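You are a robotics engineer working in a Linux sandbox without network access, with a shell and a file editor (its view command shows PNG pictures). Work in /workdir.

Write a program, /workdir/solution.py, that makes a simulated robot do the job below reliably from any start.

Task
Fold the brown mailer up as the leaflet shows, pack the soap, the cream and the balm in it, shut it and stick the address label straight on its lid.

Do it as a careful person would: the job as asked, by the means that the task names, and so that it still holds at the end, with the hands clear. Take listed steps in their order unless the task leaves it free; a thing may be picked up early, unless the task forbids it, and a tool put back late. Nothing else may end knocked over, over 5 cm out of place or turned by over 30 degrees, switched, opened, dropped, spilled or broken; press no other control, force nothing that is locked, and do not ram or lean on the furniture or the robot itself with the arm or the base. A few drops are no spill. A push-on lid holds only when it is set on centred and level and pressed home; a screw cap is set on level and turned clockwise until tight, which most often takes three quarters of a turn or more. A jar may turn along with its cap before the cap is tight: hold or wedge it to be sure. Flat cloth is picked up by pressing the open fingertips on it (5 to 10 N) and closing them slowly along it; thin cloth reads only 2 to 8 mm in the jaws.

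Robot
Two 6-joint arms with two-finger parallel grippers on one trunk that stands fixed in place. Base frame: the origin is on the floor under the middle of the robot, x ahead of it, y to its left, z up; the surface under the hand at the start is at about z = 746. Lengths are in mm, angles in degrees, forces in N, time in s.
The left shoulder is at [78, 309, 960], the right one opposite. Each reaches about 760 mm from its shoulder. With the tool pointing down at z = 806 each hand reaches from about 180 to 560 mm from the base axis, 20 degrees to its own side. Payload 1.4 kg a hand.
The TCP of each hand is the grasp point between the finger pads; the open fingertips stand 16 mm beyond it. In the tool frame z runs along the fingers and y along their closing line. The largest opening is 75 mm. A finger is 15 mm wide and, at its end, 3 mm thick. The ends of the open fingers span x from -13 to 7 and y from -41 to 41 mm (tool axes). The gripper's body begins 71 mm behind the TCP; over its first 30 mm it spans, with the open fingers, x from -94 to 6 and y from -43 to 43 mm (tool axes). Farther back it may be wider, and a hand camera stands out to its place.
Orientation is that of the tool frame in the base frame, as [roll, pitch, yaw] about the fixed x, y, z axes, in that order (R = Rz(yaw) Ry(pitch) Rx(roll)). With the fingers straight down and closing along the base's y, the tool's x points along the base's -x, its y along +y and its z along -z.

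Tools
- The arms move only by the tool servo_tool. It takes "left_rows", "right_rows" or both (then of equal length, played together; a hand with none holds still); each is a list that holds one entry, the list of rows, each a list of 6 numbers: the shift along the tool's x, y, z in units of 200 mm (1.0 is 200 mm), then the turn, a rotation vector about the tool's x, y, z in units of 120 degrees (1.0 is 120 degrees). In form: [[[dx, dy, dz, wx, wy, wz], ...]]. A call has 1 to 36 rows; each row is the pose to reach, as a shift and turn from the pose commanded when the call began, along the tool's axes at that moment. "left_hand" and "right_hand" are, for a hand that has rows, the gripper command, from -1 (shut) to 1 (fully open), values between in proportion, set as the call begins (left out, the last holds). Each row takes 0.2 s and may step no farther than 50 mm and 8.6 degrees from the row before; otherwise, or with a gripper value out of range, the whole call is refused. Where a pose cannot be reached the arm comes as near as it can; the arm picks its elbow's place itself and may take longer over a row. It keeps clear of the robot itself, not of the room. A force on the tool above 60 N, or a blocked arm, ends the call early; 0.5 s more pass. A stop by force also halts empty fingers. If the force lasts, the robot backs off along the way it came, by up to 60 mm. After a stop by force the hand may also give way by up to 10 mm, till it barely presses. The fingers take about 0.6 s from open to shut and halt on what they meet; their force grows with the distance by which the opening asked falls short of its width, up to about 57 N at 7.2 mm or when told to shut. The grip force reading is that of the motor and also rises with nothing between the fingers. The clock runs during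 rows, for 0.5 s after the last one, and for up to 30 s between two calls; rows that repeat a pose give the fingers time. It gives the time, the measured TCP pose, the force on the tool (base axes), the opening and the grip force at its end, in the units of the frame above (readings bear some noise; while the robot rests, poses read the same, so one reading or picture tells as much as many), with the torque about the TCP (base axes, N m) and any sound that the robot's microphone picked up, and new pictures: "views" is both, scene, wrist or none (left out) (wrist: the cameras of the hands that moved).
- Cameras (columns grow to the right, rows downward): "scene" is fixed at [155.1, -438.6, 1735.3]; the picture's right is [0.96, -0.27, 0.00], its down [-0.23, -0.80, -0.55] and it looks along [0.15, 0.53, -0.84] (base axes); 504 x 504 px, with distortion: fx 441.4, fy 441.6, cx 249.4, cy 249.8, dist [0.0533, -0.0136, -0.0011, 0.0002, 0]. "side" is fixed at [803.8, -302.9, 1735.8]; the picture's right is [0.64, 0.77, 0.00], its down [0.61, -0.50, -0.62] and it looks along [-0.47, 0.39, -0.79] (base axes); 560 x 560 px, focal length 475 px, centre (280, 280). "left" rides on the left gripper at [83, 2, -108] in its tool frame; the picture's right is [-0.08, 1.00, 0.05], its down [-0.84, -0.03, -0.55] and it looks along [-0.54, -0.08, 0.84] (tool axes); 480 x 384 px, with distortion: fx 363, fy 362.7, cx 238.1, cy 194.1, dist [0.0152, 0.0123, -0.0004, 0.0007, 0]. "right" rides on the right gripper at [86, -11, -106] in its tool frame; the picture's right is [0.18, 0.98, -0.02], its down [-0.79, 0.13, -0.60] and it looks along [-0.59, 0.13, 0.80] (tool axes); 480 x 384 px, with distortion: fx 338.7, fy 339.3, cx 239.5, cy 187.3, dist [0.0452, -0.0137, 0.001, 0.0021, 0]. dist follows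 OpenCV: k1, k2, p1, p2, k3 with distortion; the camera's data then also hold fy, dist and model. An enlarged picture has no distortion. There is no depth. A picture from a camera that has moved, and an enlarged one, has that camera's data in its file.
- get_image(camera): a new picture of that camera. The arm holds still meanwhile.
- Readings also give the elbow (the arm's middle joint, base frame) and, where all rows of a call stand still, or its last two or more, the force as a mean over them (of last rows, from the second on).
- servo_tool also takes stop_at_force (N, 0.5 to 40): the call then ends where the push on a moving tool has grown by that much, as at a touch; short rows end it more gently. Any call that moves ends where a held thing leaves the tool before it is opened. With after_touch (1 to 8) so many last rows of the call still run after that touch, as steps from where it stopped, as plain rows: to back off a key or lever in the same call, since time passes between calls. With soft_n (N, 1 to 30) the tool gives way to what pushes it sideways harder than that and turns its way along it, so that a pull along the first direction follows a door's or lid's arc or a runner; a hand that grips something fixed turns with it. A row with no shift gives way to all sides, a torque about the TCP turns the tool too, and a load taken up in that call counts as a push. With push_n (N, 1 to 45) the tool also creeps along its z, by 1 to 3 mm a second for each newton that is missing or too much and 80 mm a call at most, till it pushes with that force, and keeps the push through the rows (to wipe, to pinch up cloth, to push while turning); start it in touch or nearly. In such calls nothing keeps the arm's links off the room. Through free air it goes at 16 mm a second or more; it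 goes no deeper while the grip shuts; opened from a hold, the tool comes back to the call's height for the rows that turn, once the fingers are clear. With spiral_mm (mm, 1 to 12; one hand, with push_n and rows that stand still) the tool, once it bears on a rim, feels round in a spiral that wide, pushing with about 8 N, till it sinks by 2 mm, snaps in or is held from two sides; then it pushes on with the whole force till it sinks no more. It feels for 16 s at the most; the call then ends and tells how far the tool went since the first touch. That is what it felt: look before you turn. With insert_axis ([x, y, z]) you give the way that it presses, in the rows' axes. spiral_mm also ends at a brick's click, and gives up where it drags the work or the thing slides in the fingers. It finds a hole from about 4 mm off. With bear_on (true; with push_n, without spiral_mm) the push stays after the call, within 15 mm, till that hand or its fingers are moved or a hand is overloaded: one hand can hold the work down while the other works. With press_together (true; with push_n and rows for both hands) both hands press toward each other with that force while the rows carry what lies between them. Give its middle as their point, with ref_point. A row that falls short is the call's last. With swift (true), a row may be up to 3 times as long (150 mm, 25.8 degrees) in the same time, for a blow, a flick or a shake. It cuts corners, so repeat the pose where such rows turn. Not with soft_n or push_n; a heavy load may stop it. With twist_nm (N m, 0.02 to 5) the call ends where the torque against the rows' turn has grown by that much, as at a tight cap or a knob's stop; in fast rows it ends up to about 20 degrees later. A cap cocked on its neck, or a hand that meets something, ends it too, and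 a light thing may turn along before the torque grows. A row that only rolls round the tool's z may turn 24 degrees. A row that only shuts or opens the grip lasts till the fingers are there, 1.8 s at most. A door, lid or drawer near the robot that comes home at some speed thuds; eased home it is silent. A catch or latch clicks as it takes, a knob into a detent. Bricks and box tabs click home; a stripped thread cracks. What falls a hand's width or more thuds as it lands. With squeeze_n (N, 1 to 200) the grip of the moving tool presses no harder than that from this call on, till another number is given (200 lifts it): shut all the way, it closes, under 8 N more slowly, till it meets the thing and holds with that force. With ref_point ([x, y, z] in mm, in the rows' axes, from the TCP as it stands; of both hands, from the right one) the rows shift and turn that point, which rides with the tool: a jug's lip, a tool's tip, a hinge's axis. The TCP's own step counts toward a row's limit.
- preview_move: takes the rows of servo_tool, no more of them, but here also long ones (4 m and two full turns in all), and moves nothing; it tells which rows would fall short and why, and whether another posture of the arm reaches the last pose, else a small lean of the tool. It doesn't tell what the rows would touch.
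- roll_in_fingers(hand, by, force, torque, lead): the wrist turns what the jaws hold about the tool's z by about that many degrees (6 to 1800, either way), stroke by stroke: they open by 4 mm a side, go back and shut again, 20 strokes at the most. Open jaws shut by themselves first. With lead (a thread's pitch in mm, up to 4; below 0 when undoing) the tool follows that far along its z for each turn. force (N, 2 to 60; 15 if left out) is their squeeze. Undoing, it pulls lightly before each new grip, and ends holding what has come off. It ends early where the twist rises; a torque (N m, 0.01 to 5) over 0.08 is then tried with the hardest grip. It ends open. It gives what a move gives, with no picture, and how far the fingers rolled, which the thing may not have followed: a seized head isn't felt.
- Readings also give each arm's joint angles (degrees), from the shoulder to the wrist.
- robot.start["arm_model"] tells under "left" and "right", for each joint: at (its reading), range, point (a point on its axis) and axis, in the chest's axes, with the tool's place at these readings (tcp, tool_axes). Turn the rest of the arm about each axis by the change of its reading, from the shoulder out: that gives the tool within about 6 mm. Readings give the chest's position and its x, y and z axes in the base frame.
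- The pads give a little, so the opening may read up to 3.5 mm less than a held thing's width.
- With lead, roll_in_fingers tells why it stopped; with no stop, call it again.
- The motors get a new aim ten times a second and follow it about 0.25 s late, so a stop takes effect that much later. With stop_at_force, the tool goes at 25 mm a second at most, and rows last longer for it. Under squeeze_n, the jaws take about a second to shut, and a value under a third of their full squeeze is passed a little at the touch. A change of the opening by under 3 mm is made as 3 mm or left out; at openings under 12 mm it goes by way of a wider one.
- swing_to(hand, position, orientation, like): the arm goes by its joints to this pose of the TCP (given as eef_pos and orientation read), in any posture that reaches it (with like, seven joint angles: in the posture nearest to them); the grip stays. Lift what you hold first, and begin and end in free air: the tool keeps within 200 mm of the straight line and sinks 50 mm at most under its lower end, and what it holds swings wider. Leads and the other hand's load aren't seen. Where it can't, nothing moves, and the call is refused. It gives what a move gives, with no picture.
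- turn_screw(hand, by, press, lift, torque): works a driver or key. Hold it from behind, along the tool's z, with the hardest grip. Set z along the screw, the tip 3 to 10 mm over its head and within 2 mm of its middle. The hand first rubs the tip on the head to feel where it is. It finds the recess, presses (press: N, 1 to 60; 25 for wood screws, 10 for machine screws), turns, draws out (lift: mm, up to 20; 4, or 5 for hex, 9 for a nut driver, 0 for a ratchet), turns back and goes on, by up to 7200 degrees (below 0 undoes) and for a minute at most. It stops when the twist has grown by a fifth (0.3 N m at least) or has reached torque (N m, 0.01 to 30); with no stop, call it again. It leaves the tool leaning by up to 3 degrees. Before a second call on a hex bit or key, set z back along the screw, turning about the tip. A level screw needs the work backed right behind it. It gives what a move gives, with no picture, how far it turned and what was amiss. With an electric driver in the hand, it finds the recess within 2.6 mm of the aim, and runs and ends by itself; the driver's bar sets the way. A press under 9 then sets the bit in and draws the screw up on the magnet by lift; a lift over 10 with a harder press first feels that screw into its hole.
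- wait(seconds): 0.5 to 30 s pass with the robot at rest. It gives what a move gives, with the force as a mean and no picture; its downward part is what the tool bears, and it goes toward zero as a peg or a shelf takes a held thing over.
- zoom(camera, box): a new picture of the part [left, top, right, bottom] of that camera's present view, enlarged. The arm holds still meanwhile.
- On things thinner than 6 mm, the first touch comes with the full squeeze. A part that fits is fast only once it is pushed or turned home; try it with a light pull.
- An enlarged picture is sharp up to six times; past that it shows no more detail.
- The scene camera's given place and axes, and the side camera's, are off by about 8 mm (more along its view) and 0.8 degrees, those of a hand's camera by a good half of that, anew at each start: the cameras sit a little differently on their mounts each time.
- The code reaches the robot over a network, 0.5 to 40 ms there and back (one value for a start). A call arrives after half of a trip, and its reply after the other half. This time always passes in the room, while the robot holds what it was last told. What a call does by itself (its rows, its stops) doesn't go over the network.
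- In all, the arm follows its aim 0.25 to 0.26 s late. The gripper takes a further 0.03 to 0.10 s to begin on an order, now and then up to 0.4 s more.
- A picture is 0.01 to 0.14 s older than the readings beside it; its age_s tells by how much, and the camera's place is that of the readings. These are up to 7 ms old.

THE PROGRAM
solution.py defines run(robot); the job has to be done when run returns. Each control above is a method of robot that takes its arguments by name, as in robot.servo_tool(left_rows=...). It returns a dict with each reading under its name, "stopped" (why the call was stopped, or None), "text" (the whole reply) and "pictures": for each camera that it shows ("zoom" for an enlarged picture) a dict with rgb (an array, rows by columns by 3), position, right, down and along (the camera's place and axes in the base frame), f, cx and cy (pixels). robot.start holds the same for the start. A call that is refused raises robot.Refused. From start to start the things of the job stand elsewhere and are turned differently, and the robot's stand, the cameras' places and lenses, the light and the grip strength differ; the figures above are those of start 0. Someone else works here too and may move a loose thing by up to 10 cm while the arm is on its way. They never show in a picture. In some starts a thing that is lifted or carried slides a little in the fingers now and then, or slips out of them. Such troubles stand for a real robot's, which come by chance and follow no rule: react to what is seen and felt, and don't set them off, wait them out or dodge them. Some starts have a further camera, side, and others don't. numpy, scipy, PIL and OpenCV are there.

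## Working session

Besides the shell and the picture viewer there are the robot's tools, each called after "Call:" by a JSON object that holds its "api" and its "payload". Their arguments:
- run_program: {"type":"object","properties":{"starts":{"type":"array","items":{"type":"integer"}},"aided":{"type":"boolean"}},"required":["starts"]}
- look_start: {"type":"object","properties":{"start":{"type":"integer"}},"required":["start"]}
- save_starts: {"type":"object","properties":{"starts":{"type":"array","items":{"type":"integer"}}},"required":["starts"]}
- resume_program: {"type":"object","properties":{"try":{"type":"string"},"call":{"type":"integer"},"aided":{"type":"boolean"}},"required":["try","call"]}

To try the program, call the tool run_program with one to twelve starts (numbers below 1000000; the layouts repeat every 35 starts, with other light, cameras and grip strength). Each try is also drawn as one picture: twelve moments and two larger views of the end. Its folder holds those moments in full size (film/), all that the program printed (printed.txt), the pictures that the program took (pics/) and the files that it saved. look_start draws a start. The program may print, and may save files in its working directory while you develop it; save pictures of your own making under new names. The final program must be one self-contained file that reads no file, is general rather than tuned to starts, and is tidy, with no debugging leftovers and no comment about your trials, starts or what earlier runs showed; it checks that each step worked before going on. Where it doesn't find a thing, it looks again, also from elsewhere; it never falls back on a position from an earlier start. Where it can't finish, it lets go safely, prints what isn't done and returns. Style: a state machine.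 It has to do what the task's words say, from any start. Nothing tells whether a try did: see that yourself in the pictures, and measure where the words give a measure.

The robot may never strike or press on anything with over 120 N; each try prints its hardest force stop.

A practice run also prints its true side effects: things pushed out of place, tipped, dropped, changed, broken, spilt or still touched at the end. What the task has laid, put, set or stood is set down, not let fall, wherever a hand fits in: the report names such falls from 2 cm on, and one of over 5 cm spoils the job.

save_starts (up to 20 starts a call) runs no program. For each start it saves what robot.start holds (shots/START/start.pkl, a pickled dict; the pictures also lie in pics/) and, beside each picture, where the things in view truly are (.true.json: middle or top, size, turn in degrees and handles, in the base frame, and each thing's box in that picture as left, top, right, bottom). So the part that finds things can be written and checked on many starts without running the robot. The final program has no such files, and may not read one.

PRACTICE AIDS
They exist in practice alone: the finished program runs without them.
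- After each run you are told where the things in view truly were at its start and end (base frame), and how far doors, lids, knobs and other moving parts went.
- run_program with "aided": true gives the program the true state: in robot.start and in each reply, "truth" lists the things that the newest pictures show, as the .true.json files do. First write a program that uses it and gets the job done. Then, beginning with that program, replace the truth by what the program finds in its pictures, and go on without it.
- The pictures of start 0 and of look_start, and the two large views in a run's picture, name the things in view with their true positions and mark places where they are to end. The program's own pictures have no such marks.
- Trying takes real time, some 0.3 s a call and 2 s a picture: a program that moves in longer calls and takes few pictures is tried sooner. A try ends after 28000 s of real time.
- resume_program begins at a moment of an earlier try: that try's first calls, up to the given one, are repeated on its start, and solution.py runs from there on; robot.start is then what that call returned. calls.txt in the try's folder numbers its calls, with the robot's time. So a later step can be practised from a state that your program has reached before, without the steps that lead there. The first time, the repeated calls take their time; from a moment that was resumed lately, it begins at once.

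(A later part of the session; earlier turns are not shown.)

```bash
cd /workdir; cat > tools/t4.py <<'E'
from dev import *
exec(open('tools/t3.py').read().split('for st in')[0])
for st in (0,6,26):
    s=pickle.load(open(f'shots/{st}/start.pkl','rb'))
    for h in HANDS:
        c=Chain(s,h); qp=c.at; E=[];S=[];G=[];Tau=[]
        for d in out[st,h]:
            qc=c.solve(d['cmd'],d['q'])[0]; q=c.solve(d['tool'],d['q'])[0]
            E.append(qc-q); S.append(np.sign(q-qp)); qp=q; G.append(grav(c,q))
            J=c.jacobian(q)[1]; Tau.append(J[:3].T@d['F']*180/np.pi/1000+J[3:].T@d['Tq'])
        E,S,G,Tau=map(np.array,(E,S,G,Tau)); R=[]
        for j in range(6):
            A=np.c_[S[:,j],np.ones(len(E)),G[:,j]*(0<j<5)]; k=np.linalg.lstsq(A,E[:,j],rcond=None)[0]
            k2=np.linalg.lstsq(np.c_[E[:,j],np.ones(len(E))],Tau[:,j],rcond=None)[0]
            R.append([*k,(E[:,j]-A@k).std(),k2[0],(Tau[:,j]-k2[0]*E[:,j]).std()])
        print(st,h,*[f'{n}{v}' for n,v in zip(['f','c','g','sd','k','tsd'],np.array(R).T)])
s=pickle.load(open('shots/0/start.pkl','rb')); c=Chain(s,'left')
L=pickle.load(open('runs/004_start0/log.pkl','rb')); qp=None;k=0
for tag,cmd,r,dt in L:
    if tag in('small','press'):
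        k+=1
        q=c.solve(readpose(r,'left'),np.array(r['left_joint angles'])[JOINTS])[0]; qc=c.solve(frame(cmd['left'][1],cmd['left'][0]),q)[0]
        J=c.jacobian(q)[1]; tau=J[:3].T@r['left_contact_force']*180/np.pi/1000+J[3:].T@r['left_torque']
        if qp is not None and (50<k<60 or k>77): print(qc-qp,qc-q,tau)
        qp=qc
E
python3 tools/t4.py
```

```text
0 left f[0.14 0.33 0.16 0.08 0.23 0.21] c[-0.   -0.04 -0.1   0.05 -0.05  0.02] g[ 0.    0.01  0.   -0.15 -0.28  0.  ] sd[0.1  0.17 0.27 0.23 0.11 0.17] k[-0.54  0.45 -0.82  0.25  0.12 -0.04] tsd[0.24 0.22 0.67 0.55 0.09 0.06]
0 right f[0.13 0.36 0.19 0.13 0.19 0.26] c[-0.03 -0.31  3.18  0.14 -0.    0.01] g[ 0.    0.03 -0.62 -0.17 -0.29  0.  ] sd[0.07 0.23 0.45 0.36 0.11 0.12] k[-0.22  0.11 -0.17  0.11 -0.11 -0.04] tsd[0.27 0.29 0.52 0.37 0.1  0.07]
6 left f[-0.05 -0.02 -0.28 -2.94  0.49  1.24] c[  8.46   2.07 -21.29   6.35   2.39  -5.15] g[  0.     0.17   2.88 -11.08   0.54   0.  ] sd[1.11 2.12 4.88 4.41 2.94 4.1 ] k[-0.01 -0.01  0.02 -0.01 -0.01 -0.  ] tsd[0.3  0.3  0.46 0.34 0.11 0.05]
6 right f[0.1  0.36 0.26 0.22 0.24 0.22] c[-0.01 -0.5   1.98  0.1   0.    0.05] g[ 0.    0.05 -0.4  -0.05 -0.08  0.  ] sd[0.07 0.21 0.22 0.24 0.17 0.13] k[-0.81  0.01 -0.33  0.28  0.05 -0.09] tsd[0.23 0.28 0.5  0.32 0.09 0.05]
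26 left f[0.16 0.38 0.13 0.11 0.21 0.24] c[ 0.07  0.01  0.56  0.09 -0.02  0.07] g[ 0.   -0.02 -0.11 -0.06 -0.16  0.  ] sd[0.06 0.2  0.35 0.3  0.13 0.12] k[-0.55  0.04 -0.31  0.2  -0.1  -0.03] tsd[0.18 0.25 0.45 0.36 0.08 0.05]
26 right f[0.17 0.42 0.19 0.19 0.19 0.18] c[ 0.    0.35 -4.08 -0.08  0.05  0.01] g[ 0.   -0.04  0.82 -0.25 -0.32  0.  ] sd[0.07 0.21 0.3  0.25 0.13 0.14] k[-0.19  0.14 -0.49  0.41  0.04  0.04] tsd[0.34 0.3  0.53 0.4  0.11 0.05]
[ 0.   -0.17 -0.23  0.4   0.    0.  ] [-0.22 -0.46 -0.36  0.33  0.13 -0.12] [ 0.04  0.28  0.38  0.14 -0.03  0.01]
[ 0.   -0.17 -0.24  0.4   0.    0.  ] [-0.26 -0.48 -0.37  0.47  0.11 -0.16] [ 0.1   0.12 -0.21 -0.3  -0.03 -0.01]
[ 0.   -0.16 -0.24  0.4  -0.   -0.  ] [-0.16 -0.44 -0.36  0.32  0.13 -0.16] [ 0.24  0.69  0.94  0.38 -0.1   0.05]
[-0.   -0.16 -0.24  0.4  -0.   -0.  ] [-0.27 -0.27 -0.67  0.65  0.08 -0.17] [ 0.07  0.18  0.02 -0.14 -0.04  0.02]
[ 0.    0.16  0.24 -0.4   0.   -0.  ] [-0.37 -0.24 -0.3   0.26  0.08 -0.17] [ 0.13  0.23  1.04  0.83 -0.06 -0.06]
[ 0.    0.16  0.24 -0.4   0.    0.  ] [-0.24 -0.04 -0.12  0.1   0.12 -0.14] [-0.08 -0.02 -0.06 -0.04  0.02  0.03]
[ 0.    0.17  0.24 -0.4  -0.   -0.  ] [-0.25  0.12 -0.07  0.07  0.07 -0.15] [ 0.13 -0.35 -0.15  0.11 -0.08  0.01]
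[-0.    0.17  0.24 -0.4  -0.   -0.  ] [-0.18  0.32 -0.11  0.01  0.04 -0.08] [ 0.26  0.19  0.51  0.38 -0.16  0.  ]
[ 0.    0.17  0.23 -0.4   0.   -0.  ] [-0.23  0.47 -0.02 -0.1   0.11 -0.13] [ 0.05 -0.03 -0.2  -0.16 -0.04 -0.01]
[-0.    0.4   0.12 -0.51 -0.   -0.  ] [ 0.05  0.19  0.42 -0.74 -0.05  0.05] [ 0.07 -0.06 -0.02  0.01 -0.04 -0.02]
[ 0.    0.4   0.11 -0.51  0.    0.  ] [ 0.06  0.48  0.31 -0.79  0.   -0.04] [-0.11 -0.23  0.18  0.26  0.05 -0.02]
[-0.    0.41  0.1  -0.51  0.    0.  ] [ 0.04  0.8   0.45 -1.25 -0.    0.04] [-0.14 -0.62  0.42  0.69 -0.05  0.02]
[-0.    0.41  0.09 -0.5   0.    0.  ] [ 0.07  1.17  0.54 -1.71 -0.   -0.03] [-0.1  -1.12  0.17  0.74 -0.02 -0.02]
[-0.    0.56  0.11 -0.67 -0.    0.  ] [ 0.19  1.7   0.67 -2.37  0.   -0.01] [-0.15 -2.18 -0.88  0.42 -0.04  0.06]
[-0.    0.7   0.12 -0.83  0.    0.  ] [-0.11  2.39  0.79 -3.18 -0.   -0.01] [-0.49 -3.18 -1.43  0.43  0.02 -0.05]
[-0.    0.72  0.1  -0.82 -0.    0.  ] [ 0.04  3.03  0.83 -3.86 -0.    0.04] [-0.02 -3.88 -1.03  1.18 -0.14 -0.01]
[ 0.   -2.79 -0.53  3.32 -0.   -0.  ] [ 0.    0.38  0.56 -1.07 -0.05  0.  ] [-0.02 -1.07 -0.62  0.04 -0.03 -0.01]
[-0.   -4.97 -2.09  7.06 -0.   -0.  ] [-0.05 -0.47  0.1  -0.17  0.01  0.05] [-0.14  0.76  0.81  0.25  0.11 -0.08]
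```

```bash
cd /workdir; cat > tools/t5.py <<'E'
from dev import *
L=pickle.load(open(f'runs/005_start6/log.pkl','rb')); keys=set(L[0][1])
for cmd,r in L[1:5]:
    print(gap(cmd['left'],readpose(r,'left')),r['left_joint angles'],r['stopped'],{k:r[k] for k in r if k not in keys and 'allow' not in k})
print(L[1][1]['text'][-600:]); print(L[0][1]['right_eef_pos'],L[0][1]['right_orientation'],L[1][1]['left_eef_pos'],L[1][1]['left_orientation'],L[1][0]['left'])
for i in range(35):
    s=pickle.load(open(f'shots/{i}/start.pkl','rb')); print([int(v) for v in s['left_eef_pos']+s['right_eef_pos']],end=' ')
E
python3 tools/t5.py; head -5 runs/005_start6/calls.txt | cut -c1-200
```

```text
[14.83 53.01  7.63 -1.06  2.15  6.57] [37.6, 30.3, 0.0, 84.9, 50.6, 112.9, -40.9] None {'left hand out of reach, approached as far as the arm can': 'row 26 (row 26: the arm would meet the other arm; short by 7.0 mm and 1.0 degrees)'}
[10.8  48.22  8.54 -0.78  2.    5.97] [32.0, 41.4, 0.0, 67.5, 77.2, 111.9, 14.9] None {'left_mean force': [-0.98, 0.61, -0.29], 'right_mean force': [0.1, 0.12, -0.18]}
[17.06 56.31  3.43 -0.19  2.4   6.47] [17.0, 39.2, 0.0, 97.7, 20.2, 67.7, 86.6] None {'left_mean force': [2.32, -0.66, -0.74], 'right_mean force': [-0.19, -0.18, -0.24]}
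[15.85 57.11  7.29 -0.86  2.06  6.56] [18.2, 51.8, 0.0, 56.6, 75.6, 83.0, 89.1] None {'left_mean force': [-2.37, 0.77, -0.41], 'right_mean force': [-0.3, 0.14, 0.08]}
188.0]
left hand out of reach, approached as far as the arm can: row 26 (row 26: the arm would meet the other arm; short by 7.0 mm and 1.0 degrees)
right_eef_pos: [319.1, -93.3, 958.0]
right_orientation: [-180.0, -0.4, -179.9]
right_contact_force: [0.3, 0.1, 0.8]
right_torque: [0.02, 0.02, 0.01]
right_grip_width: 75.0
right_grip_force: 0.0
right_joint angles: [34.2, 21.4, 0.0, 84.1, 74.8, 89.7, 34.0]
right_elbow: [155.9, -235.1, 1205.9]
left joints allow a turn about the tool's z of: [0.0, -160.0]
chest position: [0.1, 0.1, 960.0]
chest axes: [[1.0, 0.0, 0.0], [0.0, 1.0, 0.0], [0.0, 0.0, 1.0]]
[319.0, -93.2, 957.9] [-180.0, -0.5, -179.9] [449.5, 114.9, 920.7] [153.4, -3.4, 105.2] [[ -0.15   0.87   0.47 434.67]
 [  0.99   0.1    0.13  61.89]
 [  0.07   0.48  -0.87 913.07]
 [  0.     0.     0.     1.  ]]
[286, 446, 961, 315, -348, 956] [313, 241, 975, 302, -399, 973] [300, 144, 1020, 313, -111, 957] [289, 361, 1014, 270, 15, 963] [211, 517, 970, 299, -404, 968] [276, 577, 961, 291, -418, 959] [227, 503, 980, 319, -93, 957] [341, 200, 956, 269, -53, 986] [321, 230, 957, 325, -77, 957] [265, 462, 995, 309, -123, 997] [209, 513, 965, 297, -401, 963] [163, 538, 1001, 314, -353, 961] [242, 488, 961, 278, -437, 991] [338, 206, 970, 284, -432, 968] [345, 193, 963, 321, -91, 962] [210, 518, 971, 268, -47, 971] [291, 267, 971, 304, -379, 961] [244, 485, 1017, 275, -439, 969] [193, 522, 1014, 272, -23, 962] [232, 499, 982, 322, -90, 963] [159, 540, 1011, 271, 17, 970] [232, 494, 992, 268, -50, 1007] [286, 399, 1002, 271, 17, 986] [182, 531, 989, 273, -5, 964] [301, 142, 1003, 323, -86, 956] [295, 398, 975, 316, -347, 973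] [224, 615, 957, 307, -377, 954] [303, 137, 988, 280, -436, 1014] [174, 540, 999, 311, -364, 958] [311, 123, 995, 265, -462, 961] [190, 527, 1032, 307, -380, 969] [228, 503, 958, 288, -421, 958] [325, 300, 998, 298, -401, 963] [227, 608, 957, 306, -380, 953] [170, 536, 1007, 313, -361, 971] 1 5.8 s servo_tool
2 10.5 s servo_tool
3 18.1 s servo_tool
4 23.1 s servo_tool
5 25.9 s servo_tool
```

```bash
cd /workdir
cat > tools/t6.py <<'E'
from dev import *
L=pickle.load(open('runs/004_start0/log.pkl','rb'))
r=L[6][2]; ims=[]
for h,e in zip(HANDS,([4.15,1.07,-4.55,.25,.2,-.15],[4.56,-1.13,-4.16,.02,.28,.03])):
  for r in (L[6][2],L[3][2]):
    v=View(r['pictures'][h]); C=inv(readpose(r,h))@v.pose@frame(rotvec(e[3:]),e[:3]); w=r[h+'_grip_width']/2
    print(w)
    im=cv2.resize((255*(v.rgb/255)**.6).astype(np.uint8),None,fx=3,fy=3,interpolation=cv2.INTER_CUBIC)
    for s in (1,-1):
        pts=[(6.5,s*w,16),(6.5,s*(w+2.5),16),(6.5,s*(w+7),-12),(6.5,s*(w+24),-53)]
        px=(v.project(np.array(pts),C)+.5)*3-.5
        cv2.polylines(im,[np.round(px*16).astype(np.int32)],False,(0,255,0),1,cv2.LINE_AA,4)
    c=px[0].astype(int); ims.append(im[c[1]-60:c[1]+420,max(c[0]-250,0):c[0]+200])
sheet(ims,4,'view/a.png')
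E
python3 tools/t6.py
```

```text
0.0
37.55
0.0
37.55
```

View /workdir/view/a.png

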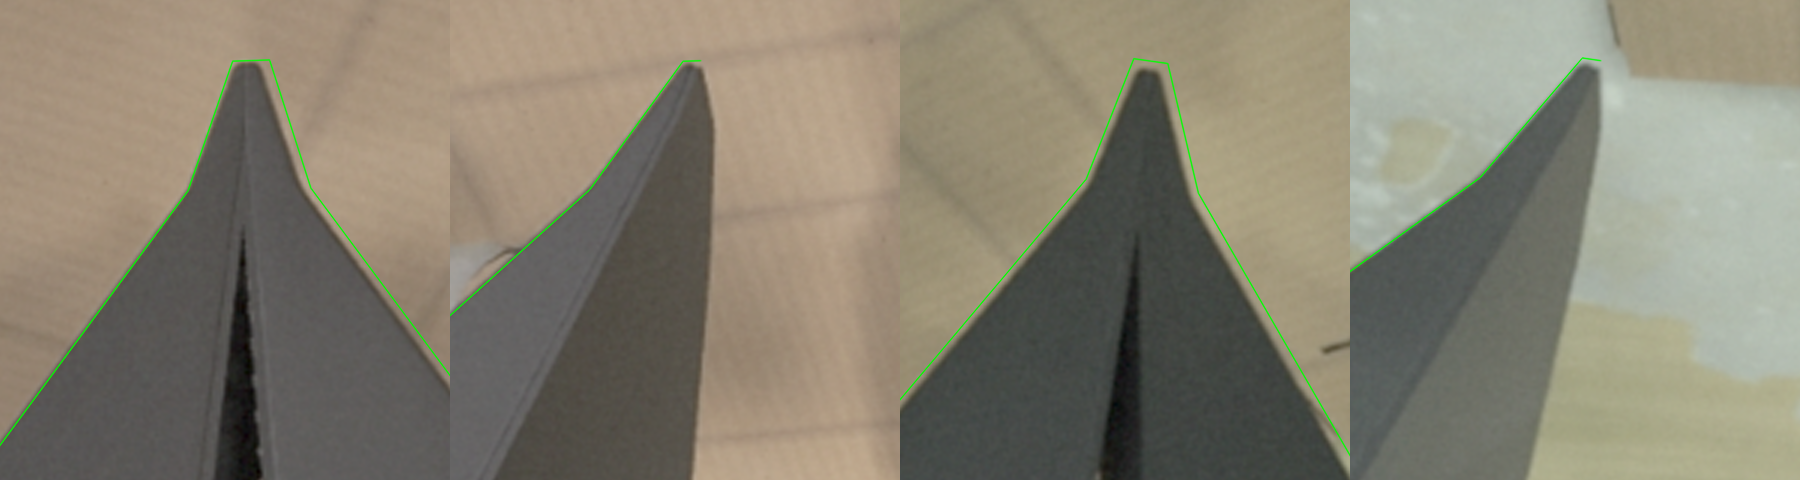

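```bash
cd /workdir; cat > tools/t7.py <<'E'
from dev import *
exec(open('tools/t3.py').read().split('for st in')[0])
E=[];S=[];C=[];Js=[]
for st in (0,6,26):
    s=pickle.load(open(f'shots/{st}/start.pkl','rb'))
    for h in HANDS:
        if (st,h)==(6,'left'): continue
        c=Chain(s,h); qp=c.at
        for d in out[st,h]:
            qc=c.solve(d['cmd'],d['q'])[0]; q=c.solve(d['tool'],d['q'])[0]
            E.append(qc-q); S.append(qc-qp); qp=qc; C.append(gap(d['tool'],d['cmd'])); Js.append(c.jacobian(q)[1])
        print(st,h,np.mean(C[-29:],0))
E,S,C,Js=map(np.array,(E,S,C,Js))
print('raw',C.std(0))
A=np.c_[np.tanh(S/2),np.ones(len(S))]
K=np.linalg.lstsq(A,E,rcond=None)[0]; print(K); R=E-A@K
print(np.einsum('nij,nj->ni',Js,R).std(0)); print(np.corrcoef(R.T)[1:4,1:4])
for i in range(16): print(S[i,1:4],E[i,1:4],C[i])
E
python3 tools/t7.py
```

```text
0 left [ 0.33 -0.39  0.4  -0.09 -0.11 -0.02]
0 right [ 0.4   0.1   0.44  0.09 -0.02 -0.05]
6 right [ 0.27  0.19  0.67  0.1  -0.07 -0.03]
26 left [-0.47 -0.66  0.97 -0.07 -0.04 -0.  ]
26 right [ 0.18 -0.06  0.23  0.05 -0.1  -0.04]
raw [0.88 0.9  2.15 0.29 0.34 0.28]
[[ 0.15 -0.02  0.01  0.    0.02 -0.02]
 [-0.02  0.4  -0.04  0.01 -0.02  0.02]
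 [-0.01 -0.01  0.18 -0.04 -0.01  0.02]
 [ 0.01 -0.03  0.02  0.14  0.01 -0.  ]
 [-0.    0.03 -0.03  0.01  0.25 -0.  ]
 [-0.01 -0.01  0.03 -0.02 -0.01  0.23]
 [ 0.01 -0.04 -0.03 -0.01 -0.01  0.03]]
[0.64 0.53 0.79 0.12 0.14 0.11]
[[ 1.   -0.84  0.64]
 [-0.84  1.   -0.89]
 [ 0.64 -0.89  1.  ]]
[ 38.95 -32.29  -1.69] [ 0.23  0.01 -0.09] [-0.61 -1.35 -1.39 -0.31  0.34  0.29]
[-37.53  47.84 -32.48] [-0.07 -0.15  0.06] [ 0.17 -1.11  1.67  0.15 -0.41 -0.05]
[  9.94 -12.88  22.97] [ 0.33 -0.39  0.21] [ 0.9  -0.32 -0.14  0.05  0.    0.32]
[ 42.84 -64.64  20.39] [ 0.24  0.16 -0.08] [-0.88 -0.49 -2.78  0.05  0.39 -0.27]
[-35.98  81.71 -68.31] [-0.26 -0.04 -0.04] [ 0.93 -0.3   2.37 -0.35 -0.24  0.02]
[ 25.22 -52.51  51.83] [ 0.25 -0.23  0.01] [ 0.99  1.48 -1.1   0.09 -0.04 -0.01]
[-4.92  6.15 16.51] [-0.35  0.13 -0.04] [ 0.16 -0.68  1.7  -0.   -0.29 -0.43]
[-14.9   18.18 -21.3 ] [-0.48  0.27 -0.13] [ 0.26 -0.41  2.01 -0.15 -0.25  0.69]
[ 8.38 -8.05 -8.66] [ 0.27 -0.16 -0.35] [ 1.05 -1.57 -1.19  0.21 -0.28 -0.52]
[-3.2   9.68 -5.92] [-0.29  0.    0.04] [-0.14 -1.23  2.19 -0.29 -0.13 -0.07]
[ -7.7   35.55 -29.51] [-0.27 -0.05 -0.19] [ 1.44 -0.45  2.51 -0.46 -0.52 -0.02]
[-15.15 -16.62  26.36] [-0.2   0.03 -0.39] [ 0.56 -1.73  0.85 -0.03 -0.4   0.09]
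[ 57.84 -79.39  42.06] [ 1.08 -1.3   0.95] [-0.32  1.14 -2.38 -0.22  0.64 -0.1 ]
[-41.02  56.32 -30.93] [-0.32 -0.05 -0.01] [ 0.33 -1.46  2.27 -0.09 -0.34 -0.56]
[-7.03  5.92  4.14] [-0.41  0.18  0.23] [-1.88 -0.44  1.85  0.1  -0.07 -0.29]
[ 13.11  -2.68 -14.53] [ 0.33 -0.13 -0.19] [ 1.23  0.68 -1.6   0.19 -0.15  0.34]
```

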